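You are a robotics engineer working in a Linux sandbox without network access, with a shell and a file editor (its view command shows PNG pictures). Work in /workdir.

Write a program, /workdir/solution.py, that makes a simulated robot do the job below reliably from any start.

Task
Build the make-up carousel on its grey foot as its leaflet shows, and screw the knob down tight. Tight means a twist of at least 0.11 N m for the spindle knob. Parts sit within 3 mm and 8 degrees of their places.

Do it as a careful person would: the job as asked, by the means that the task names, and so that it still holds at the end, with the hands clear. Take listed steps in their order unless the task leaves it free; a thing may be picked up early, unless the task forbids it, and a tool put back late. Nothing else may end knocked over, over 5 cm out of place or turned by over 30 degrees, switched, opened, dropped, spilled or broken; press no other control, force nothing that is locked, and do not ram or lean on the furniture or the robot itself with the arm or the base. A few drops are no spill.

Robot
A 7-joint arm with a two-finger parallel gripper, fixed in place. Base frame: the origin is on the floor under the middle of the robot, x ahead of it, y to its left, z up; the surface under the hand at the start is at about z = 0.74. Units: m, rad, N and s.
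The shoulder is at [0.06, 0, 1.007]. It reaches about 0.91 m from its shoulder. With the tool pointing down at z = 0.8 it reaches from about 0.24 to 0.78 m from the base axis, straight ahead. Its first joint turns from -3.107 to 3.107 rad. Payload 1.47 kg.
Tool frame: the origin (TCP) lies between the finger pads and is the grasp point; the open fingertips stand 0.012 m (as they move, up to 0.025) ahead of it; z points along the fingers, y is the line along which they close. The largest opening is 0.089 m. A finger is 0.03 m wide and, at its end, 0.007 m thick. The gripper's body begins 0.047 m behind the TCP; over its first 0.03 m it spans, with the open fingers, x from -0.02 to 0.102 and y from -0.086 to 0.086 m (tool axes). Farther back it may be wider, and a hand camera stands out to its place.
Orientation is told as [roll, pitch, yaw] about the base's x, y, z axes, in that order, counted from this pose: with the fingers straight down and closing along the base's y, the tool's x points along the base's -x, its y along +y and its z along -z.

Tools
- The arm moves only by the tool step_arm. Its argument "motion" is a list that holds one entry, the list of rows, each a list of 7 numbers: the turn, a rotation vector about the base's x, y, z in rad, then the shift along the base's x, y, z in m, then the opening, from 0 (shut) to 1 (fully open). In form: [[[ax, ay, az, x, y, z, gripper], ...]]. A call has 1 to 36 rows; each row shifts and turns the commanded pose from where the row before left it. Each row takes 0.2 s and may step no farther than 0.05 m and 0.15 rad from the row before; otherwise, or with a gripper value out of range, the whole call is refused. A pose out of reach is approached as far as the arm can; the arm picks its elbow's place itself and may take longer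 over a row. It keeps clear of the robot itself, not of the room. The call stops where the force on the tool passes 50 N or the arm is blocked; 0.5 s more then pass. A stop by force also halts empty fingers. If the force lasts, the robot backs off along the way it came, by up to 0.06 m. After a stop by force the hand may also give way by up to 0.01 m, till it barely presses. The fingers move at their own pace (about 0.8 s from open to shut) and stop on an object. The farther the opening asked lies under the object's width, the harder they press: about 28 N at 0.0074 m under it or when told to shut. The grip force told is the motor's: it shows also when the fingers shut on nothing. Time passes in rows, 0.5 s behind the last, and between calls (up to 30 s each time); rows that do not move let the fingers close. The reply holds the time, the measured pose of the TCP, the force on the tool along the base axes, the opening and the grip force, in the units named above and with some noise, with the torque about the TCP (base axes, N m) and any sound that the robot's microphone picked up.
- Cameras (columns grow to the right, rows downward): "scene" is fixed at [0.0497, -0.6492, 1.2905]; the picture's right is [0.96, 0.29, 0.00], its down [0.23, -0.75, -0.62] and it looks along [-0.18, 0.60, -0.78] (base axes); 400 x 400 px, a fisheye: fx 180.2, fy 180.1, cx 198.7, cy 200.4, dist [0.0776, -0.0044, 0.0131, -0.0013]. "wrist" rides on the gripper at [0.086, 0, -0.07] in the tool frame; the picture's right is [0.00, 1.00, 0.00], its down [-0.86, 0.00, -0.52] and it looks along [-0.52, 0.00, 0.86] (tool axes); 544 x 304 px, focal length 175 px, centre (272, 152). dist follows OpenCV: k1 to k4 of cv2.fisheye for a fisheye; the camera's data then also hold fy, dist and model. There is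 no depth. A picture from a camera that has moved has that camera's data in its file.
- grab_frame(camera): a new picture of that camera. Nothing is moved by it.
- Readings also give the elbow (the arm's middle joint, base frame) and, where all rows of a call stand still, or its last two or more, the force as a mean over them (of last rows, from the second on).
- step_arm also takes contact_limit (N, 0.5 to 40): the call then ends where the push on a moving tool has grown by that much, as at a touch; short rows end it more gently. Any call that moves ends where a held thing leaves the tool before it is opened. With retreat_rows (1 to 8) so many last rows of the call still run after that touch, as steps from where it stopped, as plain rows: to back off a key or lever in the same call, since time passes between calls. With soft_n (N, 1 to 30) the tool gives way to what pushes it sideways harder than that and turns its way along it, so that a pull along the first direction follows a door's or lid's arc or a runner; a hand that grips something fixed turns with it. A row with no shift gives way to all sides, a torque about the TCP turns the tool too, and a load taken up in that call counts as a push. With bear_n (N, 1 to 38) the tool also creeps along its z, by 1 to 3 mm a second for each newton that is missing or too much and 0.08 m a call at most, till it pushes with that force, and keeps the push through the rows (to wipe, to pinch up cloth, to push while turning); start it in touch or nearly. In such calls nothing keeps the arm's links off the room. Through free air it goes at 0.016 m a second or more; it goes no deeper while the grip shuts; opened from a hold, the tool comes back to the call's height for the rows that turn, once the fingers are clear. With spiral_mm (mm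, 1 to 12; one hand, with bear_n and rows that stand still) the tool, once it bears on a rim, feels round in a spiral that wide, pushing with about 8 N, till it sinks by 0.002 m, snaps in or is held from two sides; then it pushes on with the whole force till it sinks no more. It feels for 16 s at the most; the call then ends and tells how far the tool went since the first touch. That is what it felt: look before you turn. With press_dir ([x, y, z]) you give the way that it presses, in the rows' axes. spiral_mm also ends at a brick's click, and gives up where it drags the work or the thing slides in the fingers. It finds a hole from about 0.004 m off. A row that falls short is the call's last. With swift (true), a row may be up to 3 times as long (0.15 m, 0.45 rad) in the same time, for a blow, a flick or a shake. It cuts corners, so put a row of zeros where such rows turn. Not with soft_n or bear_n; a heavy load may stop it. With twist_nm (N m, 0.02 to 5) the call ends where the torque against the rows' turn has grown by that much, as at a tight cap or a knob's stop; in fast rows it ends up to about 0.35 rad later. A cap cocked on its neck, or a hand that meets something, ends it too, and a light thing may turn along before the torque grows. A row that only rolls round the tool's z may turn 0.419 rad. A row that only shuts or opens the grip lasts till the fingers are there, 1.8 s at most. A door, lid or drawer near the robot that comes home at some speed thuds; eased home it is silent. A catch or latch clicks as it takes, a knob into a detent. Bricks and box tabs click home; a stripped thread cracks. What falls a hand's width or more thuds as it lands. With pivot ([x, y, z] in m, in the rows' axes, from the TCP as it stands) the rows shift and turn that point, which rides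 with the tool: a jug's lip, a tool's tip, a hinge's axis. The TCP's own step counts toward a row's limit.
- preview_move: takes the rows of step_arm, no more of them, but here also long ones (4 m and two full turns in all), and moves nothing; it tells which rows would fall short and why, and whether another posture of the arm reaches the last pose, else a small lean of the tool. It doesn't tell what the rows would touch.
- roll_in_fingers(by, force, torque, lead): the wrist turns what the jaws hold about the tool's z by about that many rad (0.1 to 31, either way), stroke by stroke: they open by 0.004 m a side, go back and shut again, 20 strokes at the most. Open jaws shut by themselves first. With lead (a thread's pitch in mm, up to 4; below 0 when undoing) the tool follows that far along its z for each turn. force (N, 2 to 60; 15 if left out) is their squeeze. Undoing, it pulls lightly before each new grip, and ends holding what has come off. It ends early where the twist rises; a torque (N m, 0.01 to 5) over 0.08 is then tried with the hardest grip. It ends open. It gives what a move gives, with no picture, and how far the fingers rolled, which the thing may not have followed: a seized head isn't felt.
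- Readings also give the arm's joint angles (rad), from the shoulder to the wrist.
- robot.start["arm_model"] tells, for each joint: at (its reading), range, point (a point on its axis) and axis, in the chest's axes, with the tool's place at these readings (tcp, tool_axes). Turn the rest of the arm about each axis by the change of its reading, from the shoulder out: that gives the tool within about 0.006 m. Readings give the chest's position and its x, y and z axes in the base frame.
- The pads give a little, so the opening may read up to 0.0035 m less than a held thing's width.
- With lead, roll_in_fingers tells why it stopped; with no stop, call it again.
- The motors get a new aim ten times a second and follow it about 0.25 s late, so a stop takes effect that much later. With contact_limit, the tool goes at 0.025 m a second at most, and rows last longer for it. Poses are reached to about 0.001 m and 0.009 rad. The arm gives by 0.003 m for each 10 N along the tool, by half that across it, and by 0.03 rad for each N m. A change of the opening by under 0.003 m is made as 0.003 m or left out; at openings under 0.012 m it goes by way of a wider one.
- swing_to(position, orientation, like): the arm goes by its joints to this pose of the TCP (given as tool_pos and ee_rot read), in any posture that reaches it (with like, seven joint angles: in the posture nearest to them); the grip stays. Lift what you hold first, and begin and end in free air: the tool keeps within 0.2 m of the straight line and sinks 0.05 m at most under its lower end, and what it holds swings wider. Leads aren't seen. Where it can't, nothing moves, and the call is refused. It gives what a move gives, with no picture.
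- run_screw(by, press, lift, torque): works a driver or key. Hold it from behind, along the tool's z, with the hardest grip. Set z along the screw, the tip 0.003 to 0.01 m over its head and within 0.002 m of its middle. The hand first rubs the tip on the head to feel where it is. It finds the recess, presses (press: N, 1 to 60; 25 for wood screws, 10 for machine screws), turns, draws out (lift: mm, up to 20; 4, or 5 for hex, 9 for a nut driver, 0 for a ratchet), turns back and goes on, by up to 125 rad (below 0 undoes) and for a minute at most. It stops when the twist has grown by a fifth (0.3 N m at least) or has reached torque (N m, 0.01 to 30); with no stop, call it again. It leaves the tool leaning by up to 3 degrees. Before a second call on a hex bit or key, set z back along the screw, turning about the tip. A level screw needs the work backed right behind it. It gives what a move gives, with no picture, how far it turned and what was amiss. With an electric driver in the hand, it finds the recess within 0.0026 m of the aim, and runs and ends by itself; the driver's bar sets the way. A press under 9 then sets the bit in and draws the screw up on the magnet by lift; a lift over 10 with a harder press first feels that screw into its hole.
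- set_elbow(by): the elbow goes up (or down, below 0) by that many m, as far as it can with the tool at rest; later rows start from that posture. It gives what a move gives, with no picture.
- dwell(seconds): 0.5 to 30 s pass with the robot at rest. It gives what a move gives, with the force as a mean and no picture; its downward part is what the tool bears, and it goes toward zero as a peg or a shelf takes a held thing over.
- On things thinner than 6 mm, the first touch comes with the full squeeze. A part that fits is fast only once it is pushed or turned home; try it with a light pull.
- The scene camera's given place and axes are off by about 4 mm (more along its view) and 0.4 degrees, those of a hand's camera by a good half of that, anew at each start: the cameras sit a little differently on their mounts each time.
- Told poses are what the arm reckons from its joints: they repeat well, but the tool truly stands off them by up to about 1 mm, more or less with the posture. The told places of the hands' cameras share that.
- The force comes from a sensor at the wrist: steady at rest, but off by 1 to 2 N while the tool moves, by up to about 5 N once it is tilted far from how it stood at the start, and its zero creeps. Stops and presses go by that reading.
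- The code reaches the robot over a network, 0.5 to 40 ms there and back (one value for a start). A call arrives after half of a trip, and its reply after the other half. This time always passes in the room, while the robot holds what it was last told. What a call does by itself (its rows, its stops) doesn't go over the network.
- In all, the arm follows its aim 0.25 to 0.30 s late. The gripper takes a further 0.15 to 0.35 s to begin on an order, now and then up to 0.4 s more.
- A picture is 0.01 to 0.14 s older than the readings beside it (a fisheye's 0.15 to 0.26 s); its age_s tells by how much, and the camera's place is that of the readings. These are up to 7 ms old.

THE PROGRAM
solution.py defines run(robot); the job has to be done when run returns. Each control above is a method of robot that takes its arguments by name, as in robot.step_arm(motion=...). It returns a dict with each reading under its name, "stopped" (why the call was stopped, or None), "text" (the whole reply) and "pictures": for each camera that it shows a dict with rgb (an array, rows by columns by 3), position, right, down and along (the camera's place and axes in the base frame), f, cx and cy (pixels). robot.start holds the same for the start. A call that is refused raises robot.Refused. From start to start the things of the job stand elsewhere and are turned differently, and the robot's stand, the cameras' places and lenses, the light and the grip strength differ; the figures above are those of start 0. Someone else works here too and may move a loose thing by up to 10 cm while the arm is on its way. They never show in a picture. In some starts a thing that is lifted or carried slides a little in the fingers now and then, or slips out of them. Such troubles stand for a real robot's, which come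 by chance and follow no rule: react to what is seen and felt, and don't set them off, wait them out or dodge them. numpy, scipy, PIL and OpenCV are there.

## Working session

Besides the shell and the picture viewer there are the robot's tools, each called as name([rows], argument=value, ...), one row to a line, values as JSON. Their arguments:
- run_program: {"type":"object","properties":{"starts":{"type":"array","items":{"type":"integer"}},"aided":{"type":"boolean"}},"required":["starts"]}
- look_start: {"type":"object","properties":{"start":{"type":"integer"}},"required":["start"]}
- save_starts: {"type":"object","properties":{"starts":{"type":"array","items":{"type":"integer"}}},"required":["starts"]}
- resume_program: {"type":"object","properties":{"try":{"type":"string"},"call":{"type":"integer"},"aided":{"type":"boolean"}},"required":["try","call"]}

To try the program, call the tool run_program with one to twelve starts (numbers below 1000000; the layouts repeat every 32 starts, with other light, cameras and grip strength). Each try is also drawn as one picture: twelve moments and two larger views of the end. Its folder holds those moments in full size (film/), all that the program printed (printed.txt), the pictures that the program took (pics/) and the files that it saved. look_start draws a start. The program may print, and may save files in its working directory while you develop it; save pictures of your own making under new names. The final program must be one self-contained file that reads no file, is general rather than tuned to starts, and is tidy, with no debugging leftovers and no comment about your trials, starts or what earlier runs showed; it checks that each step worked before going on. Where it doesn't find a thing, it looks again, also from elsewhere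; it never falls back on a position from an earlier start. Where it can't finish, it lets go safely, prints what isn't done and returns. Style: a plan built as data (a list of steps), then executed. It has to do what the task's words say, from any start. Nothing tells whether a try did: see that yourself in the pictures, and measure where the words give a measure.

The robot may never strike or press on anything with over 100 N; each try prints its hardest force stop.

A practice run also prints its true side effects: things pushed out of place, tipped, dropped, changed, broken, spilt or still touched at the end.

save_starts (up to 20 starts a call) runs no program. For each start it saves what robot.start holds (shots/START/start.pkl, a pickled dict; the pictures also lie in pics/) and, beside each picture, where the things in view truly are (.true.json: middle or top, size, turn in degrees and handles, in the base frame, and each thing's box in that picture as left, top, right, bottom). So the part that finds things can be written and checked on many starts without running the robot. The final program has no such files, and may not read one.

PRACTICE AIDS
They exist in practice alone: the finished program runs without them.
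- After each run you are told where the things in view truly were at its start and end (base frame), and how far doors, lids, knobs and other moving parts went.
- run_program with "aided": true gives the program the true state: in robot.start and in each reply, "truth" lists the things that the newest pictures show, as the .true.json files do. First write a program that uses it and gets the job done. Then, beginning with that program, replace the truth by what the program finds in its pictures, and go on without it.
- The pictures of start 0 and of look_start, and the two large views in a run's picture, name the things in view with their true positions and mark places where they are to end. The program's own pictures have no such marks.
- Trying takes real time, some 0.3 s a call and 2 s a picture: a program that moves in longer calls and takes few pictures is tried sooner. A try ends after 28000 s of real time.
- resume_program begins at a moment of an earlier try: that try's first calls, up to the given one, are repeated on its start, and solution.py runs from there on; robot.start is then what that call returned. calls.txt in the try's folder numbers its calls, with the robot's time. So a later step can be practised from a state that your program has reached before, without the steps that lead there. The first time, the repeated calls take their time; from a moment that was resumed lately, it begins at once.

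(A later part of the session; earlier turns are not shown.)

```bash
cd /workdir && cat src/f1_grasp.py src/f2_scene.py
```

```text
# ---------------------------------------------------------------- choosing poses for the hand

class Grip(NamedTuple):
    width: float  # of what lies between the pads
    play: float  # how much wider the jaws stand on the way in
    squeeze: float  # how much narrower they are told to shut
    level: float  # the height of the gripped spot on the part
    depth: float  # how far the fingertips reach below that spot
    rim: float = 0.0  # the radius of the wall, for parts that are taken by their wall


GRIPS = {
    BALL: Grip(16, 14, 9, 8, 6), DISH: Grip(3, 15, 3, 16, 9, 83.5), COLUMN: Grip(39, 18, 9, 73, 15),
    DIVIDER: Grip(4, 14, 4, 48, 12), DECK: Grip(3, 14, 3, 12, 5, 67.9), COLLAR: Grip(27.5, 16, 9, 6, 4.2),
    KNOB: Grip(29.6, 16, 9, 18, 8), CUP: Grip(38, 16, 9, 36, 11)}
LENGTHWISE, CROSSWISE = Grip(71.5, 13, 9, 28, 8), Grip(59.7, 14, 9, 30, 8)  # for a divider that lies flat
HEADINGS = np.arange(24) * np.pi / 12
STRAIGHT = [(0.0, slide) for slide in (0, -9, 9)]  # ways to take a part: the pitch and the slide
STYLES = STRAIGHT + [(pitch, 0) for pitch in np.radians([-12, 12, -24, 24, -36, 36, -46, 46, -56])] + [(0.63, 7), (0.8, 3), (-0.8, -6)]
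MARGINS, CRAMPED = (-6, -2, 2, 4, 8, 12, 18), (np.inf, 24.0, 15.0, 8.0, 3.0, 1.0, 0.3, 0.0)
CARRY_HEIGHT, LOOK_HEIGHT, CLEARANCE, MOST_ROLL, MOST_LEAN = 175.0, 130.0, 28.0, 0.6, 1.05
MOST_AZIMUTH = 1.75  # farther back, the arm comes near the mast of its stand


def grip_of(held):
    """The grip for a part that is given in the tool's axes."""
    return (LENGTHWISE, GRIPS[DIVIDER], CROSSWISE)[np.abs(held.pose.R[1]).argmax()] if held.shape is DIVIDER else GRIPS[held.shape]


def uphill(across):
    """The steepest direction in the plane of pads that close along across."""
    return unit(UP - across[2] * across + 1e-9)


def pinches(thing):
    """The ways to pinch a thing: the grip, the spot between the pads and the line along which they close."""
    grip, pose = GRIPS[thing.shape], thing.pose
    if thing.shape is DIVIDER:
        for side in (1, -1):
            yield grip, thing.middle + (grip.level - DIVIDER.height / 2) * uphill(pose.R[:, 1]), side * pose.R[:, 1]
            if abs(pose.R[2, 1]) > 0.4:
                yield LENGTHWISE, pose(LENGTHWISE.level * UP), side * pose.R[:, 0]
                yield CROSSWISE, pose([-8, 0, CROSSWISE.level]), side * pose.R[:, 2]
    elif pose.tilt < 1 or not grip.rim:
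        level_line = bearing(pose.R[2]) + np.pi / 2 if pose.tilt > 0.01 else 0.0
        for across in np.array([pose.R @ toward(level_line + heading) for heading in HEADINGS]):
            for side in (-1, 1) if grip.rim else (0,):
                yield grip, pose(grip.level * UP) + side * grip.rim * across, across


def grasps(thing, pitch, slide=0.0):
    """The tool poses that take the thing with the fingers swung by pitch and slid sideways along their pads."""
    sine, lowest = abs(np.sin(pitch)), max(TABLE, thing.heights[0])
    for grip, spot, across in pinches(thing):
        if abs(across[2]) < MOST_ROLL:
            depth = min(grip.depth, spot[2] - lowest - 0.7)
            inset = min(15.0, max(depth, 0.0) / max(2 * sine, 1e-6))
            pad = [np.sign(pitch) * (15 - inset), 0, fingertip(grip.width) - (depth - inset * sine) / np.cos(pitch)]
            R = np.c_[np.cross(uphill(across), across), across, -uphill(across)] @ turn([0, -pitch, 0])
            yield Pose(spot - R @ pad + slide * (2.2 if grip is GRIPS[DIVIDER] else 1) * R[:, 0], R)


def resting_poses(places, upright, held):
    """The poses in which a held part can be put down at the places, standing or else lying."""
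    rest, shape = Pose(), held.shape
    if not upright:
        axis = held.pose.R[:, 0 if grip_of(held) is CROSSWISE else 2]
        askew = np.arctan2(axis[0], -axis[2])
        tipped = held.carried_by(Pose(R=hand_axes(0.0, np.copysign(np.pi / 2, askew) - askew)))
        rest = tipped.pose.shifted(-np.r_[tipped.middle[:2], tipped.heights[0]])
    hand = (rest @ held.pose.inverse())(hand_points(grip_of(held).width))
    fall = 3.0 if upright and shape.height > shape.radius else 12.0  # allowed where the fingertips reach the table first
    rest = rest.raised(np.clip(1.0 - hand[:, 2].min(), 0, fall))
    return [standing(place, yaw) @ rest for place in places for yaw in HEADINGS]


def fingertips_on(point):
    """The tool poses in which the shut fingers touch the point from above."""
    for heading in HEADINGS:
        for pitch, roll in ((0, 0), (0.2, 0), (0.4, 0), (-0.2, 0), (0, 0.3), (0, -0.3), (0, 0.55), (0, -0.55)):
            R = hand_axes(heading, pitch, roll)
            yield Pose(point - R @ [-15 * np.sign(R[2, 0].round(3)), -7 * np.sign(R[2, 1].round(3)), fingertip(0.0)], R)


@lru_cache
def hand_points(*openings):
    blocks = {block for opening in openings for block in hand_blocks(opening)}
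    return np.vstack([block_points(block, 5.0 if block[1][4] > -150 else 10.0) for block in blocks])


def forearm_points(pose):
    wrist = Posture(pose).wrist
    along = unit(SHOULDER - wrist)
    across = unit(np.cross(along, UP))
    distance, angle = [values.reshape(-1, 1) for values in np.meshgrid(np.arange(-50, 250, 10.0), np.linspace(-1.5, 1.5, 17))]
    return wrist + distance * along + 62 * (np.sin(angle) * across - np.cos(angle) * UP)


class Room:
    """How high all that stands on the table is, widened by each of the margins; below zero, what is only roughly known shrinks."""

    def __init__(self, grid, ground, things, bad_poses):
        self.grid, self.bad_poses, known = grid, bad_poses, np.zeros_like(ground)
        for thing in things:
            points = thing.points
            np.maximum.at(known, grid.cells(points), points[:, 2] + 1 - TABLE)
        self.widened = [cv2.dilate(np.maximum(ground, known), disc(round(margin / grid.cell))) if margin > 0
                        else np.maximum(cv2.erode(ground, disc(round(-margin / grid.cell))) + margin, known) for margin in MARGINS]

    def gap(self, points):
        """By how many of the margins the points stay clear."""
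        cells, above = self.grid.cells(points), points[:, 2] - TABLE
        return sum(bool((heights[cells] < above).all()) for heights in self.widened)

    def is_roomy(self, pose):
        """Whether the open hand can stand there, well clear of everything."""
        return Posture(pose).allowed(5) and self.gap(np.vstack([pose(hand_points(FULL_OPENING)), forearm_points(pose)])) == len(MARGINS)

    def lifted(self, way, points, floor):
        """The way, raised till the points (in the tool's axes) pass well over everything and no lower than floor; it never dips."""
        needs = []
        for pose in way:
            moved = np.vstack([pose(points), forearm_points(pose)])
            needs.append(pose.p[2] + (np.maximum(self.widened[-1][self.grid.cells(moved)] + CLEARANCE, floor) + TABLE - moved[:, 2]).max())
        needs = ndimage.maximum_filter1d(needs, 3)
        needs[0], needs[-1] = max(needs[0], way[0].p[2]), max(needs[-1], way[-1].p[2])
        heights = np.minimum(np.maximum.accumulate(needs), np.maximum.accumulate(needs[::-1])[::-1])
        return [pose.at_height(z) for pose, z in zip(way, heights)]

    def cost(self, pose, hand, top):
        """How awkward it is for the hand to come straight down to the pose from the height top."""
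        low, high = Posture(pose), Posture(pose.at_height(top))
        if not (low.allowed(0) and high.allowed(0)) or -pose.R[2, 2] < np.cos(MOST_LEAN):
            return np.inf
        cramped = CRAMPED[self.gap(np.vstack([pose(hand), forearm_points(pose)]))]
        failed = sum(np.linalg.norm(bad.p - pose.p) < 40 and np.trace(bad.R.T @ pose.R) > 2.7 for bad in self.bad_poses)
        strained = (0.15 * abs(low.hand_roll) + 3 * max(0.0, abs(low.hand_roll) - 2.6) + 2 * max(0.0, abs(low.forearm_roll) - 1)
                    + 0.1 * max(0.0, 15 - min(low.spare, high.spare)) + 10 * max(0.0, abs(azimuth(pose.p)) - MOST_AZIMUTH))
        return cramped + strained + 5 * failed + 8 * abs(pose.R[2, 1])

    def grasp_cost(self, tool, grip):
        return self.cost(tool, hand_points(grip.width, grip.width + grip.play), max(tool.p[2] + LOOK_HEIGHT, TABLE + 200))

    def seat_costs(self, held, seats):
        """How awkward it is to bring a held part down to each of the seats, which are poses of the part."""
        width, back = grip_of(held).width, held.pose.inverse()
        hand = hand_points(width, width + 8)
        return np.array([self.cost(seat @ back, hand, TABLE + CARRY_HEIGHT + (seat @ back).p[2] - seat.p[2]) for seat in seats])

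    def righting_cost(self, lying):
        """How awkward it is to take a lying part with the hand leaning toward its top, so that it can then be stood up."""
        tools = [tool for pitch in (-0.8, 0.8) for tool in grasps(lying, pitch) if tool.R[:, 2] @ lying.pose.R[:, 2] < -0.6]
        return min([50.0] + [self.grasp_cost(tool, grip_of(lying.carried_by(tool.inverse()))) for tool in tools])


# ---------------------------------------------------------------- what is known of the table

KIT = {DISH: 1, DECK: 1, CUP: 4, COLUMN: 1, DIVIDER: 4, COLLAR: 1, KNOB: 1, BALL: 6}
LIKELY = {FOOT: 0.6, DISH: 0.62, DECK: 0.35, CUP: 0.45, COLUMN: 0.42, DIVIDER: 0.42, COLLAR: 0.3, KNOB: 0.3, BALL: 0.25}
CONFIRMED, FAIR, CLEAR = 0.14, 0.3, 0.42  # shares of a thing's edges that pictures show


def round_the_axis(radius, z, degrees):
    return [Pose(R=spin(angle)) @ Pose([radius, 0, z]) for angle in np.radians(degrees)]


def yaw_turns(yaws):
    return [yaw * UP for yaw in yaws]


def nearest(views, point, count):
    shown = [view for view in views if view.shows(view.project(point[None])[0]).all()] or views
    return sorted(shown, key=lambda view: apart(view.pose.p, point))[:count]


def glint_at(view, ball):
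    """How clearly the view shows the glint of a steel ball there."""
    pixels, depth = view.project(ball.middle[None])
    offsets = 5 * view.focal / depth[0] * (np.argwhere(disc(4)) / 4 - 1)
    return float(view.pick(view.image(Colour.glint), pixels + offsets).max())


def hidden(thing, view, others):
    """Whether much of the thing is out of view or behind the others."""
    points = thing.points[::1 + len(thing.shape.cloud) // 100]
    offsets = points - view.pose.p
    met = [depths(view.pose.p, unit(offsets), other) < np.linalg.norm(offsets, axis=1) for other in others]
    if met and np.any(met, 0).mean() > (0.25 if thing.shape is BALL else 0.6):
        return True
    return view.shows(view.project(points)[0]).mean() < (0.7 if thing.shape is BALL else 0.25)


class Scene:
    def __init__(self):
        self.carousel = None  # the pose of the foot; once the column is on, it turns with the column
        self.built = [Thing(FOOT, Pose())]  # in the carousel's axes
        self.loose = []
        self.lost = None  # a part that has gone astray, as it was last known
        self.mistakes, self.missed = [], []  # things that a close look did not find, and those that a passing look did not
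        self.bad_poses = []  # tool poses that did not work
        self.grid = self.table = self.ground = self.fixtures = None  # ground and fixtures: the heights of all else, now and at first

    def has(self, shape):
        return sum(thing.shape is shape for thing in self.built)

    def in_seat(self, step):
        return next((thing for thing in self.built if thing.shape is step.shape and apart(thing.pose.p, step.seat.p) < 5), None)

    def turn_carousel_to(self, yaw):
        """Turns the carousel's axes, while all that is built stays where it is."""
        change = Pose(R=spin(yaw - self.carousel.yaw))
        self.carousel, self.built = self.carousel @ change, [thing.carried_by(change.inverse()) for thing in self.built]

    def placed(self):
        """The parts of the carousel that may show."""
        return [thing.carried_by(self.carousel) for thing in self.built if thing.shape is not BALL or not self.has(DISH)]

    def things(self):
        return self.loose + self.placed()

    def missing(self, shape):
        return KIT[shape] - sum(thing.shape is shape for thing in self.loose + self.built)

    def neighbours(self, thing):
        """What may hide edges of a thing or show beside them."""
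        return [other for other in self.things() if other is not thing and apart(other.pose.p, thing.pose.p) < 130]

    def room(self, but=None, more=()):
        return Room(self.grid, self.ground, [thing for thing in self.things() if thing is not but] + list(more), self.bad_poses)

    def on_table(self, grid):
        return self.table[self.grid.cells(grid.places)]

    def gone(self, thing, view):
        """Whether the view shows the bare table where the thing should be."""
        wood, material = view.share(thing, Colour.wood), view.share(thing, MAY_BE[thing.shape.material])
        if wood is None:
            return False
        bare = min(wood, 1.05 - material) > 0.27 if thing.shape in (*PLATES, CUP) else wood - 4 * material > 0.5
        others = [other for other in self.things() if apart(other.pose.p, thing.pose.p) > 15 and thing.shape not in PLATES]
        return bare and not hidden(thing, view, others)

    def moved(self, views):
        """The things that one of the views misses, but for those that were missed before and then found in their place."""
        return [thing for thing in self.loose + self.placed()[:1] if thing not in self.missed and any(self.gone(thing, view) for view in views)]

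    def update(self, views):
        """Takes the table, the carousel, the loose parts and all else that is in the way from views of the whole table."""
        self.grid = self.grid or Grid(self.carousel.p, 720, 2.0)
        coarse = Grid(self.grid.corner + 720, 720, 4.0)
        cells = coarse.cells(self.grid.places)
        self.table = table_top(coarse, views)[cells]
        heights = obstacle_heights(coarse, views)[cells] * self.table
        self.loose = [thing for thing in self.loose if not any(self.gone(thing, view) for view in views)]
        self.find_carousel(views)
        self.find_parts(views, cv2.erode(heights, disc(6)) < 200)
        for thing in self.things():
            spread = self.grid.distances_from(thing) < (22 if thing.shape is DIVIDER else 10)
            before = RACK_TOP * (thing.shape is DIVIDER) if self.ground is None else np.minimum(self.ground[spread], RACK_TOP)
            heights[spread] = np.minimum(heights[spread], before)
        self.ground = cv2.morphologyEx(cv2.morphologyEx(heights, cv2.MORPH_CLOSE, disc(4)), cv2.MORPH_OPEN, disc(2))
        self.fixtures = self.ground if self.fixtures is None else np.minimum(self.fixtures, self.ground)

    def find_carousel(self, views, others=()):
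        """Looks for the carousel about its last place, by the colour of its plates and then by its edges."""
        before = self.carousel
        grid, views = Grid(before.p, 250, 2.5), nearest(views, before.p, 4)
        starts, found = [(before, 5, 0.06 * np.arange(-2, 3))], [(CONFIRMED, before)]
        for plate in [thing for thing in self.built if thing.shape in PLATES][self.has(DISH):]:
            score = likeness(grid, views, plate.shape, self.on_table(grid), plate.pose.p[2])[0] * (grid.distances(before.p) < 125)
            starts.append((standing(grid.best(score), before.yaw), 12, 0.07 * np.arange(-8, 9)))
        for start, span, yaws in starts:
            self.carousel = start
            found.append((self.fit_carousel(views, span, yaws, others), self.carousel))
        self.carousel = max(found, key=lambda option: option[0])[1]

    def fit_carousel(self, views, span, yaws, others=()):
        """Brings the carousel's pose up to date; tells what share of its edges the views confirm."""
        self.carousel = search(views, self.placed(), span, yaw_turns(yaws), others) @ self.carousel
        (move,), (support,) = fit(views, [self.placed()], (2, 2, 1e-3, 1e-5, 1e-5, 0.05), others, REACHES[2:])
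        self.carousel = move @ self.carousel
        return support

    def find_parts(self, views, allowed):
        grid = Grid(self.carousel.p, 720, 2.5)
        allowed = allowed[self.grid.cells(grid.places)] * (grid.distances(SHOULDER) < 930)
        for shape in filter(self.missing, KIT):
            score, yaws = likeness(grid, views, shape, self.on_table(grid))
            new = []
            for _ in range(self.missing(shape)):
                free = self.unclaimed(grid, score * allowed, shape)
                if free.max() > LIKELY[shape]:
                    new.append(Thing(shape, standing(grid.best(free), yaws.flat[free.argmax()], TABLE + RACK_FLOOR * (shape is DIVIDER))))
                    self.loose.append(new[-1])
            way = sum(thing.pose.R[:, 0] for thing in new)
            for thing in new if shape is not BALL else ():
                span, yaws_to_try = 9, np.arange(15) * np.pi / 30 if shape.order == 4 else (0, -0.1, 0.1)[:1 + 2 * shape.order]
                if shape is DIVIDER and thing.pose.R[:, 0] @ way < 0:  # all stand the same way round in their rack
                    thing.pose, span = thing.pose @ Pose(R=spin(np.pi)), 28
                thing.pose = self.fitted(thing, nearest(views, thing.pose.p, 4), span, yaws_to_try)[0]

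    def unclaimed(self, grid, score, shape):
        """The score without the places that other things take up, and lowered where it has misled before."""
        score = score.copy()
        for thing in self.things():
            if DIVIDER in (shape, thing.shape):
                score[grid.distances_from(thing) < (20 if shape is DIVIDER else shape.radius + 6)] = 0
            else:
                score[grid.distances(thing.middle) < shape.radius + thing.shape.radius - 4] = 0
        for thing in self.mistakes:
            score[grid.distances(thing.pose.p) < 12] *= 0.6 if thing.shape is shape else 1
        return score

    def fitted(self, thing, views, span, yaws=(0,)):
        """The thing's pose within span of where it was, and how well the views confirm it."""
        if thing.shape is BALL:
            grid = Grid(thing.pose.p, 60, 1.0)
            score = likeness(grid, views, BALL, self.on_table(grid))[0] * (grid.distances(thing.pose.p) < span + 3)
            if thing.pose.p[2] == TABLE and score.max() > 0.35:
                return standing(grid.best(score), thing.pose.yaw), score.max()
            return thing.pose, 0.4 * glint_at(views[-1], thing)
        others = self.neighbours(thing)
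        thing = thing.carried_by(search(views, [thing], span, yaw_turns(yaws), others))
        (move,), (support,) = fit(views, [[thing]], others=others, reaches=REACHES[2:])
        return move @ thing.pose, support

    def evidence(self, views, shape):
        """What the views show of a stray part; only pixels with the open table behind them count."""
        gains = []
        for view in views:
            rays = view.rays(np.indices(view.clear.shape)[::-1].reshape(2, -1).T)
            cells = {z: self.grid.cells(view.pose.p + rays * (TABLE + z - view.pose.p[2]) / np.minimum(rays[:, 2:], -0.05)) for z in (0, 30, 60, 100)}
            open_table = self.table[cells[0]] * np.all([self.fixtures[cells[z]] < z + 30 for z in cells], 0)
            gains.append(evidence(view, shape, self.things()) * open_table.reshape(view.clear.shape))
        return gains

    def stray_spots(self, shape, views, near, reach):
        if shape is DIVIDER:  # one that stands shows little but its top edge
            grid = Grid(near, reach, 2.5)
            score = self.unclaimed(grid, top_edges(grid, views, 0.0).max(0) * self.on_table(grid), shape)
            if score.max() > 0.5:
                yield np.r_[grid.best(score), TABLE + shape.height / 2]
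        grid = Grid(near, reach, 4.0)
        yield from likely_spots(grid, views, self.evidence(views, shape), shape, self.on_table(grid) * (grid.distances(near) < reach))

    def find_stray(self, shape, views, spot):
        """The part that the close views show near the spot, if any, and the share of its edges that they confirm."""
        gains = self.evidence(views, shape)
        if shape is BALL:
            return locate_ball(views, gains, spot)
        others = [thing for thing in self.things() if apart(thing.middle, spot) < 130 + shape.radius]
        thing, support = locate(views, gains, shape, spot, others)
        if shape is DIVIDER:  # standing, it has fewer ways to fit by chance
            upright, upright_support = locate_upright(views, spot, 45, others)
            if 1.15 * upright_support > support:
                thing, support = upright, 1.15 * upright_support
        if shape is KNOB:  # its edges are faint against the wood, so its colour counts too
            support *= 0.5 + np.mean([view.share(thing, Colour.yellowish) or 0.0 for view in views])
        if shape is COLLAR and thing.pose.tilt > np.pi / 2:  # it is the same either way up
            thing.pose = thing.pose @ Pose(shape.height * UP, FLIPS[1])
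        if thing.pose.tilt < 0.05:
            thing.pose = standing(thing.middle, thing.pose.yaw, thing.pose.p[2])
        if thing.heights[0] < TABLE + 2:
            thing.pose = thing.pose.at_height(TABLE) if thing.pose.tilt == 0 else thing.pose.raised(TABLE - thing.heights[0])
        known = any(other.shape is shape and np.linalg.norm(other.middle - thing.middle) < 8 for other in others)
        return thing, support * (not known)

    def adopt(self, stray):
        """Counts a stray among the loose parts, and no longer among the other things that are in the way."""
        self.loose.append(stray)
        self.ground = np.where(self.grid.distances_from(stray) < 30, self.fixtures, self.ground)

    def claim_seats(self, steps, views):
        """Looks for a missing part at each of the steps' seats that is thought to be empty; it may sit there, or stand askew."""
        for step in steps:
            if self.missing(step.shape) and not self.in_seat(step):
                self.built.append(Thing(step.shape, step.seat))
                if not self.seated(self.built[-1], views):
                    self.claim_askew(self.built.pop().carried_by(self.carousel), views)

    def claim_askew(self, part, views):
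        if part.shape is not BALL:
            tips = [np.zeros(3)] + [0.25 * toward(part.pose.yaw + k * np.pi / 2) for k in range(4)]
            poses = [Pose(part.middle + lift * UP, turn(tip)) @ Pose(-part.middle) @ part.pose for lift in (3, 10, 17) for tip in tips]
            thing, support = best_fit(views, part.shape, poses, self.placed())
            if support > FAIR:
                self.loose.append(thing)

    def seated(self, part, views):
        """Whether the views show a built part in its seat."""
        *others, part = [thing.carried_by(self.carousel) for thing in sorted(self.built, key=lambda thing: thing is part)]
        if part.shape is BALL:
            glints = [glint_at(view, part) for view in views if not hidden(part, view, others)]
            return bool(glints) and np.mean(glints) > 0.5
        poses = [part.pose.raised(lift) for lift in (0, 5, 10, 15)[:2 * len(views) - 1]]
        seen, support = best_fit(views, part.shape, poses, others, (2, 2, 3, 0.05, 0.05, 0.1), REACHES)
        return support > FAIR and apart(seen.middle, part.middle) < 2.5 and -4 < (seen.middle - part.middle)[2] < 2.5 and seen.pose.tilt < 0.07

    def open_space(self, but=None):
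        """For each cell, how far it is from all that stands on the table and from the table's edge."""
        free = (self.ground < 5) * self.table
        for thing in self.things():
            if thing is not but:
                free[self.grid.distances_from(thing) == 0] = 0
        return cv2.distanceTransform(np.uint8(free), cv2.DIST_L2, 3) * self.grid.cell

    def way_out(self, thing):
        """The short shift along the table that gives the thing the most room."""
        space, points = np.minimum(self.open_space(thing), 40), thing.points
        return max((35 * toward(heading) for heading in HEADINGS),
                   key=lambda shift: sum(np.sqrt(space[self.grid.cells(points + share * shift)]).mean() for share in (0.25, 0.5, 1)))

    def free_places(self, shape, near):
        """Places on the open table, well within reach and away from the carousel, the roomiest first."""
        grid, space = self.grid, self.open_space() - shape.radius
        merit = (np.minimum(space, 70) - 0.03 * grid.distances(near) - 0.5 * np.maximum(0, np.abs(grid.distances(SHOULDER) - 540) - 100)
                 - np.maximum(0, 190 + shape.radius - grid.distances(self.carousel.p)) - 1e3 * (space < 10))
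        for _ in range(8):
            place = grid.best(merit)
            merit[grid.distances(place) < 40] = -np.inf
            yield place
```

```bash
cd /workdir && sed -n 1,350p src/g_build.py
```

```text
# ---------------------------------------------------------------- the builder

SURVEY_HEIGHT = 1070.0
THREAD_PITCH = 1.25
CARRY_STRIDE = 22.0
UPRIGHT_REACH = 672.0  # how far from the shoulder a part can be carried with the fingers straight down
ATTEMPTS = 12
AWKWARD = 9.0  # a grasp that costs more is taken only for want of a better one


def same_shape_turns(shape):
    return HEADINGS[::24 // shape.order] if shape.order else HEADINGS


class Builder:
    def __init__(self, robot):
        self.robot, self.arm, self.scene = robot, Arm(robot), Scene()
        self.held = None  # in the tool's axes
        self.surveys = 0
        self.camera = Camera(self.picture())

    def note(self, *what):
        pass

    # -------- looking

    def picture(self):
        return {**self.arm.reply, "pictures": self.robot.grab_frame(camera="wrist")["pictures"]}

    def look(self):
        return View(self.picture(), self.camera)

    def in_hand(self):
        return [self.held.carried_by(self.arm.pose)] if self.held else []

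    def overview(self, radius, side):
        arm = self.arm
        if arm.aim.p[2] < SURVEY_HEIGHT - 20:
            arm.follow(line(arm.aim, arm.aim.at_height(SURVEY_HEIGHT)))
        for farther in (0, 50, 100):
            lean = np.interp(radius + farther, (380, 580), (0.15, 0.4))
            if arm.swing(polar(radius + farther, side, SURVEY_HEIGHT, hand_axes(side + np.pi, -lean))):
                break
        arm.rest()
        picture = self.picture()
        self.camera.learn_wood(picture["pictures"]["wrist"]["rgb"])
        return picture

    def find_foot(self, step):
        """Looks to one side after the other till the foot shows."""
        first, pictures, grid = azimuth(self.arm.pose.p), [], Grid(SHOULDER, 900, 4.0)
        for radius in (380, 520):
            for side in first + np.radians([0, 30, 60, -30, -60, 90, 120, -90]):
                pictures.append(self.overview(radius, np.clip(side, -2.6, 2.6)))
                score, _ = likeness(grid, [View(picture, self.camera) for picture in pictures], FOOT, np.ones((grid.count,) * 2, np.float32))
                if score.max() > LIKELY[FOOT]:
                    self.scene.carousel = standing(grid.best(score))
                    return
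        raise Trouble("the foot is not to be seen")

    def survey(self):
        """Looks over the table, each time from other places, for the parts and for what is in the way."""
        self.arm.jaws = FULL_OPENING
        middle, wider = azimuth(self.scene.carousel.p) + np.radians((0, 11, -11)[self.surveys % 3]), 1 + 0.15 * (self.surveys % 4 > 1)
        places = [(380, side) for side in (50, 20, -10, -40, -70)] + [(580, side) for side in (-60, -42, -24, -6, 12, 30)]
        pictures = [self.overview(radius, middle + wider * np.radians(side)) for radius, side in places]
        views = [View(picture, self.camera) for picture in pictures]
        if not self.surveys:
            fit(views, [], reaches=(7, 6, 5, 4, 3, 2, 1.5), camera_slack=(3, 3, 3, 1e-6, 1e-6, 1e-6))
        self.surveys += 1
        self.scene.update(views)
        self.note("surveyed", views)
        return views

    def take_stock(self, step):
        """Finds all parts, then learns from the foot, the dish and the deck how the camera sits on its mount and how high the tool stands."""
        scene, views = self.scene, self.survey()
        if scene.moved(views) or any(map(scene.missing, KIT)):
            views = self.survey()
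        close = []
        for angle in (np.pi, np.pi / 3, 5 * np.pi / 3):
            self.travel(Pose(scene.carousel.p + 190 * UP, hand_axes(azimuth(scene.carousel.p) + angle)))
            close.append(self.look())
            self.check_scene(close[-1])
        if scene.fit_carousel(close, 10, np.arange(12) * np.pi / 36) < CONFIRMED:
            raise Trouble("the foot does not show clearly")
        bodies = [scene.placed()] + [[Thing(thing.shape, scene.fitted(thing, views, 6)[0])] for thing in scene.loose if thing.shape in (DISH, DECK)]
        moves, support = fit(views + close, bodies, (3, 3, 3, 1e-5, 1e-5, 0.05), reaches=(3, 3, 2.5, 2.5, *REACHES[2:]),
                             camera_slack=(2.5, 2.5, 2.5, 0.005, 0.005, 0.005))
        scene.carousel = (moves[0] @ scene.carousel).at_height(TABLE)
        self.arm.correct_height(np.clip(TABLE - 0.3 - np.median([move(things[0].pose.p)[2] for move, things in zip(moves, bodies)]), -3, 3))
        self.note("lift", self.arm.lift)
        self.note("carousel", scene.carousel, support[0])

    def look_round(self, point, distance, first=np.pi / 3):
        """Views of the point from three sides, each from about that far or as near as there is room."""
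        room, side, views = self.scene.room(), azimuth(point), []
        self.arm.jaws = FULL_OPENING
        for angle in sorted(first + np.arange(3) * 2 * np.pi / 3, reverse=bool(self.arm.twist > np.pi)):
            axes = [turn(lean * toward(side - np.pi / 2)) @ hand_axes(side + angle) for lean in (0, 0.2, -0.2, 0.4, -0.4, 0.6, 0.8)]
            poses = [Pose(point - (distance + back) * R[:, 2], R) for back in (0, 40, 80, 120) for R in axes]
            for pose in islice((pose for pose in poses if room.is_roomy(pose)), 2):
                try:
                    self.travel(pose)
                except Trouble:
                    continue
                views.append(self.look())
                break
        if len(views) < 2:
            raise Trouble("the camera cannot get there")
        return views

    def seek(self, shape, views, near, reach):
        """Has a close look wherever the views show something like a missing part."""
        best = (None, FAIR)
        for spot in islice(self.scene.stray_spots(shape, views, near, reach), 3):
            with suppress(Trouble):
                found = self.scene.find_stray(shape, self.look_round(spot, 70 + shape.radius, 0.7), spot)
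                self.note("stray", *found, spot)
                best = max(best, found, key=lambda option: option[1])
            if best[1] > CLEAR:
                break
        if best[0]:
            self.scene.adopt(best[0])

    def seek_lost(self):
        """Looks for a part where it went astray; one that fell over the carousel may have gone into a seat by itself."""
        scene, lost = self.scene, self.scene.lost
        if lost and scene.missing(lost.shape):
            steps = [step for step in PLAN if step.shape is lost.shape and step.action is Builder.put_in]
            over_carousel = apart(lost.middle, scene.carousel.p) < 100
            place = scene.carousel(steps[0].seat.p[2] * UP) if over_carousel else np.r_[lost.middle[:2], TABLE + 20]
            with suppress(Trouble):
                views = self.look_round(place, 170)
                if over_carousel:
                    scene.find_carousel(views)
                    scene.claim_seats(steps, views)
                if scene.missing(lost.shape):
                    self.seek(lost.shape, views, place, 170)

    def give_up_on(self, thing, why):
        self.scene.loose.remove(thing)
        self.scene.lost = thing
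        raise Trouble(f"the {thing.shape.name} {why}")

    def check_scene(self, view):
        for thing in self.scene.moved([view]):
            self.scene.missed.append(thing)
            raise Trouble(f"the {thing.shape.name} is not where it was")

    def sight(self, thing, views):
        """Measures anew where a loose thing is: roughly in the first view, closely in the second."""
        scene, first = self.scene, len(views) == 1
        if hidden(thing, views[-1], scene.neighbours(thing)):
            return
        yaws = (0, -0.1, 0.1) if thing.shape.order and first else (0,)
        if thing.shape is DIVIDER:  # it takes both views to tell where it stands along its length
            pose, support = scene.fitted(thing, views, 6 if first else 11, yaws)
            if not first and pose.tilt < 0.02:
                found, found_support = locate_upright(views, thing.middle, 30, scene.neighbours(thing))
                pose, support = max((pose, support), (found.pose, found_support), key=lambda option: option[1])
        else:
            pose, support = scene.fitted(thing, views[-1:], 10 if first else 4, yaws)
        self.note("sight", Thing(thing.shape, pose), support)
        doubts = sum(other.shape is thing.shape and apart(other.middle, thing.middle) < 15 for other in scene.mistakes)
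        least = CONFIRMED + 0.13 * 0.6 ** doubts * (not first and thing.shape not in (BALL, DIVIDER))  # a toppled part fits a little
        if support < least or scene.gone(Thing(thing.shape, pose), views[-1]):
            scene.mistakes.append(thing)
            self.give_up_on(thing, "is not where it was")
        before, thing.pose = thing.pose, pose
        if pose.R[:, 0] @ before.R[:, 0] < 0:
            raise Trouble(f"the {thing.shape.name} stands the other way round")
        self.check_scene(views[-1])

    def measure_carousel(self, view):
        scene, before = self.scene, self.scene.carousel
        support = scene.fit_carousel([view], 3, 0.06 * np.arange(-2, 3), self.in_hand())
        self.note("carousel", scene.carousel, support)
        if support < CONFIRMED or scene.gone(scene.placed()[0], view):
            scene.carousel = before
            raise Trouble("the carousel is not where it was")

    # -------- moving

    def carried_points(self):
        hand = hand_points(self.arm.jaws)
        return np.vstack([hand, self.held.pose(self.held.shape.cloud[::3])]) if self.held else hand

    def travel(self, goal):
        """Up, over and down to the goal; a part is carried gently and no higher than the way asks for."""
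        arm, room, points = self.arm, self.scene.room(), self.carried_points()
        for pull, share in ((None, 1), (0, 1), (100, 1), (0, 0.5), (100, 0.5), (0, 0), (100, 0), (200, 0)):
            corners = [arm.aim, goal]
            if pull is not None:  # a way round, nearer to the shoulder and with less of a lean
                radius = max(260.0, min(apart(pose.p, SHOULDER) for pose in corners) - pull)
                corners[1:1] = [polar(radius, azimuth(pose.p), pose.p[2], turn((share - 1) * heading_and_lean(pose.R)[1]) @ pose.R) for pose in corners]
            way = [arm.aim] + arc(arm.aim, corners[1], arm.twist)
            for here, there in zip(corners[1:], corners[2:]):
                way += arc(here, there, twist(here))
            way = room.lifted(way, points, 0.0 if self.held else CARRY_HEIGHT)
            if is_passable(way):
                arm.go(line(arm.aim, way[0]), slack=12.0)
                arm.straighten()
                stride = CARRY_STRIDE if self.held else ROW_SHIFT
                arm.go([pose for here, there in zip([arm.aim, *way[1:]], way[1:]) for pose in line(here, there, stride)], slack=12.0)
                arm.straighten()
                return arm.go_straight(goal)
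        raise Trouble("there is no clear way")

    # -------- taking a part

    def best_grasp(self, things, seats=None, styles=STYLES, more=()):
        """The cheapest (cost, thing, tool pose) that takes one of the things and, where seats tells them for a hold, also puts it there."""
        best, whole_room = (np.inf, None, None), self.scene.room()
        for thing in things:
            room, far = self.scene.room(thing, more), 0.1 * apart(thing.middle, self.scene.carousel.p) * (thing.shape is DIVIDER and len(things) > 1)
            for pitch, slide in styles:
                unusual, known, options = far + 4 * abs(pitch) * (thing.pose.tilt < 0.3) + 0.5 * (pitch != 0) + 0.3 * abs(slide), {}, []
                if unusual >= best[0]:
                    continue
                for tool in grasps(thing, pitch, slide):
                    held = thing.carried_by(tool.inverse())
                    options.append((unusual + room.grasp_cost(tool, grip_of(held)), tool, held))
                for cost, tool, held in sorted(options, key=lambda option: option[0]):
                    if cost >= best[0]:
                        break
                    if seats:
                        key = tuple(np.round(np.r_[held.pose.p, held.pose.R[:, 2], held.pose.R[0] * thing.shape.order], 1))
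                        if key not in known:
                            known[key] = whole_room.seat_costs(held, seats(held)).min() + 2 * (np.pi - held.pose.tilt) * (thing.pose.tilt >= 0.3)
                        cost += known[key]
                    if cost < best[0]:
                        best = (cost, thing, tool)
        return best

    def take(self, thing, tool):
        """Looks at the thing from high and from low, then grips it with the tool at about that pose and lifts it."""
        arm, scene, shape = self.arm, self.scene, thing.shape
        if tool is None:
            scene.mistakes.append(thing)
            self.give_up_on(thing, "is out of the hand's reach")
        hold, grip = thing.pose.inverse() @ tool, grip_of(thing.carried_by(tool.inverse()))
        arm.jaws = grip.width + grip.play
        scene.bad_poses.append(tool)
        aside = 60 * tool.R[:, 1] * np.sign(tool.R[:, 1] @ (scene.carousel.p - tool.p)) * (grip is GRIPS[DIVIDER])
        self.travel(self.clear_above(tool.raised(LOOK_HEIGHT).shifted(aside)))
        views = [self.look()]
        self.sight(thing, views)
        up = uphill(tool.R[:, 1])
        back = up * (thing.heights[1] + 14 - tool(hand_points(grip.width))[:, 2].min()) / up[2]
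        above = (thing.pose @ hold).shifted(back)
        arm.go(line(arm.aim, above.at_height(arm.aim.p[2])) + line(above.at_height(arm.aim.p[2]), above))
        views.append(self.look())
        self.sight(thing, views)
        tool = thing.pose @ hold
        arm.go_straight(tool.shifted(back))
        touched = not arm.feel(tool, 5.0, 3.0)
        if touched: self.note("touched", arm.pose.p[2] - tool.p[2], arm.force, arm.reply["stopped"])
        if arm.pose.p[2] > tool.p[2] + min(grip.depth - 1.2, 5.0):
            self.give_up_on(thing, "is in the way of the fingers")
        if touched:
            arm.go_straight(arm.pose.raised(0.7))
        arm.set_jaws(grip.width - grip.squeeze)
        scene.loose.remove(thing)
        self.held = thing.carried_by(arm.pose.inverse())
        self.held.pose.p[1] -= 0 if grip.rim else self.held.pose(grip.level * UP)[1]
        self.check_opening()
        if shape is not BALL:
            self.measure_hold(self.look(), scene.neighbours(thing))
        arm.go_straight(arm.aim.raised(20), 7.0)
        self.check_opening()
        scene.bad_poses.pop()

    def clear_above(self, pose):
        room = self.scene.room()
        return next((pose.raised(by) for by in range(0, 100, 20) if room.gap(pose.raised(by)(self.carried_points())) >= len(MARGINS) - 1), pose.raised(100))

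    def measure_hold(self, view, others):
        """Finds where the closing fingers have pushed the part, which still stands where it stood."""
        gripped = self.held.carried_by(view.tool)
        slack = (0.3, 0.5, 1e-3, 1e-5, 1e-5, 0.01) if gripped.shape is DIVIDER else (2, 2, 1e-3, 1e-5, 1e-5, 0.05)
        if gripped.shape is not DIVIDER:
            gripped = gripped.carried_by(search([view], [gripped], 3, others=others))
        (move,), (support,) = fit([view], [[gripped]], slack, others, REACHES[2:], Pose(gripped.pose.p, spin(heading_and_lean(view.tool.R)[0])))
        self.held = gripped.carried_by(view.tool.inverse() @ move)
        self.note("gripped", self.held, support)

    def holds(self):
        return self.arm.opening > 1.2 and -3.0 < self.arm.opening - grip_of(self.held).width < 3.5

    def check_opening(self):
        if not self.holds():
            raise Trouble(f"the {self.held.shape.name} is not in the fingers")

    def check_hold(self, view):
        """Follows the part where it has slid down in the fingers."""
        self.check_opening()
        if self.held.shape not in (BALL, DIVIDER):
            held, lifts = self.held.carried_by(view.tool), np.arange(-18, 4.1, 0.5)
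            merits = height_merits(view, held, self.scene.placed(), lifts)
            lift = lifts[merits.argmax()]
            if abs(lift) > 2 and merits.max() > 1.1 * merits[np.abs(lifts) < 1.6].max():
                self.held = held.carried_by(view.tool.inverse() @ Pose(lift * UP))
            self.note("hold", self.held, lift, merits.max(), merits[np.abs(lifts) < 1.6].max())

    def let_go(self):
        grip, self.held = grip_of(self.held), None
        self.open_and_rise(grip)

    def open_and_rise(self, grip):
        self.arm.set_jaws(grip.width + 9)
        self.arm.go_straight(self.arm.aim.raised(30), 10.0)

    # -------- making room

    def set_down(self):
        """Stands the held part on a free spot of the table; where the hand cannot lean so far, it is laid on its side."""
        arm, scene, held = self.arm, self.scene, self.held
        room, places = scene.room(), list(scene.free_places(held.shape, arm.pose.p))
        for upright in (True, False):
            seats = resting_poses(places, upright, held)
            costs = room.seat_costs(held, seats) + np.linspace(0, 1.5, len(seats))
            if costs.min() < np.inf:
                break
        else:
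            raise Trouble(f"there is no room to set the {held.shape.name} down")
        if not upright:
            costs += [room.righting_cost(Thing(held.shape, seat)) if cost < np.inf else 0.0 for seat, cost in zip(seats, costs)]
        seat = seats[costs.argmin()]
        thing, tool = Thing(held.shape, seat.at_height(TABLE) if upright else seat), seat @ held.pose.inverse()
        self.travel(tool.raised(35))
        self.check_opening()
        arm.feel(tool.raised(-6), 3.0)
        self.let_go()
        scene.loose.append(thing)
        self.note("set down", thing)
        if thing.pose.tilt > 0:
            self.give_up_on(thing, "is only half turned over")
        return thing

    def way_aside(self, thing):
        """The cost and the tool pose of a grasp that lets the part be stood on the open table, or at least be laid there."""
        places = list(self.scene.free_places(thing.shape, thing.pose.p))[::3]
        cost, _, tool = self.best_grasp([thing], partial(resting_poses, places, True))
        if cost > AWKWARD and thing.pose.tilt > 0.3:
            other_cost, _, other_tool = self.best_grasp([thing], partial(resting_poses, places, False))
            if other_cost + 3 < cost:
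                return other_cost, other_tool
```

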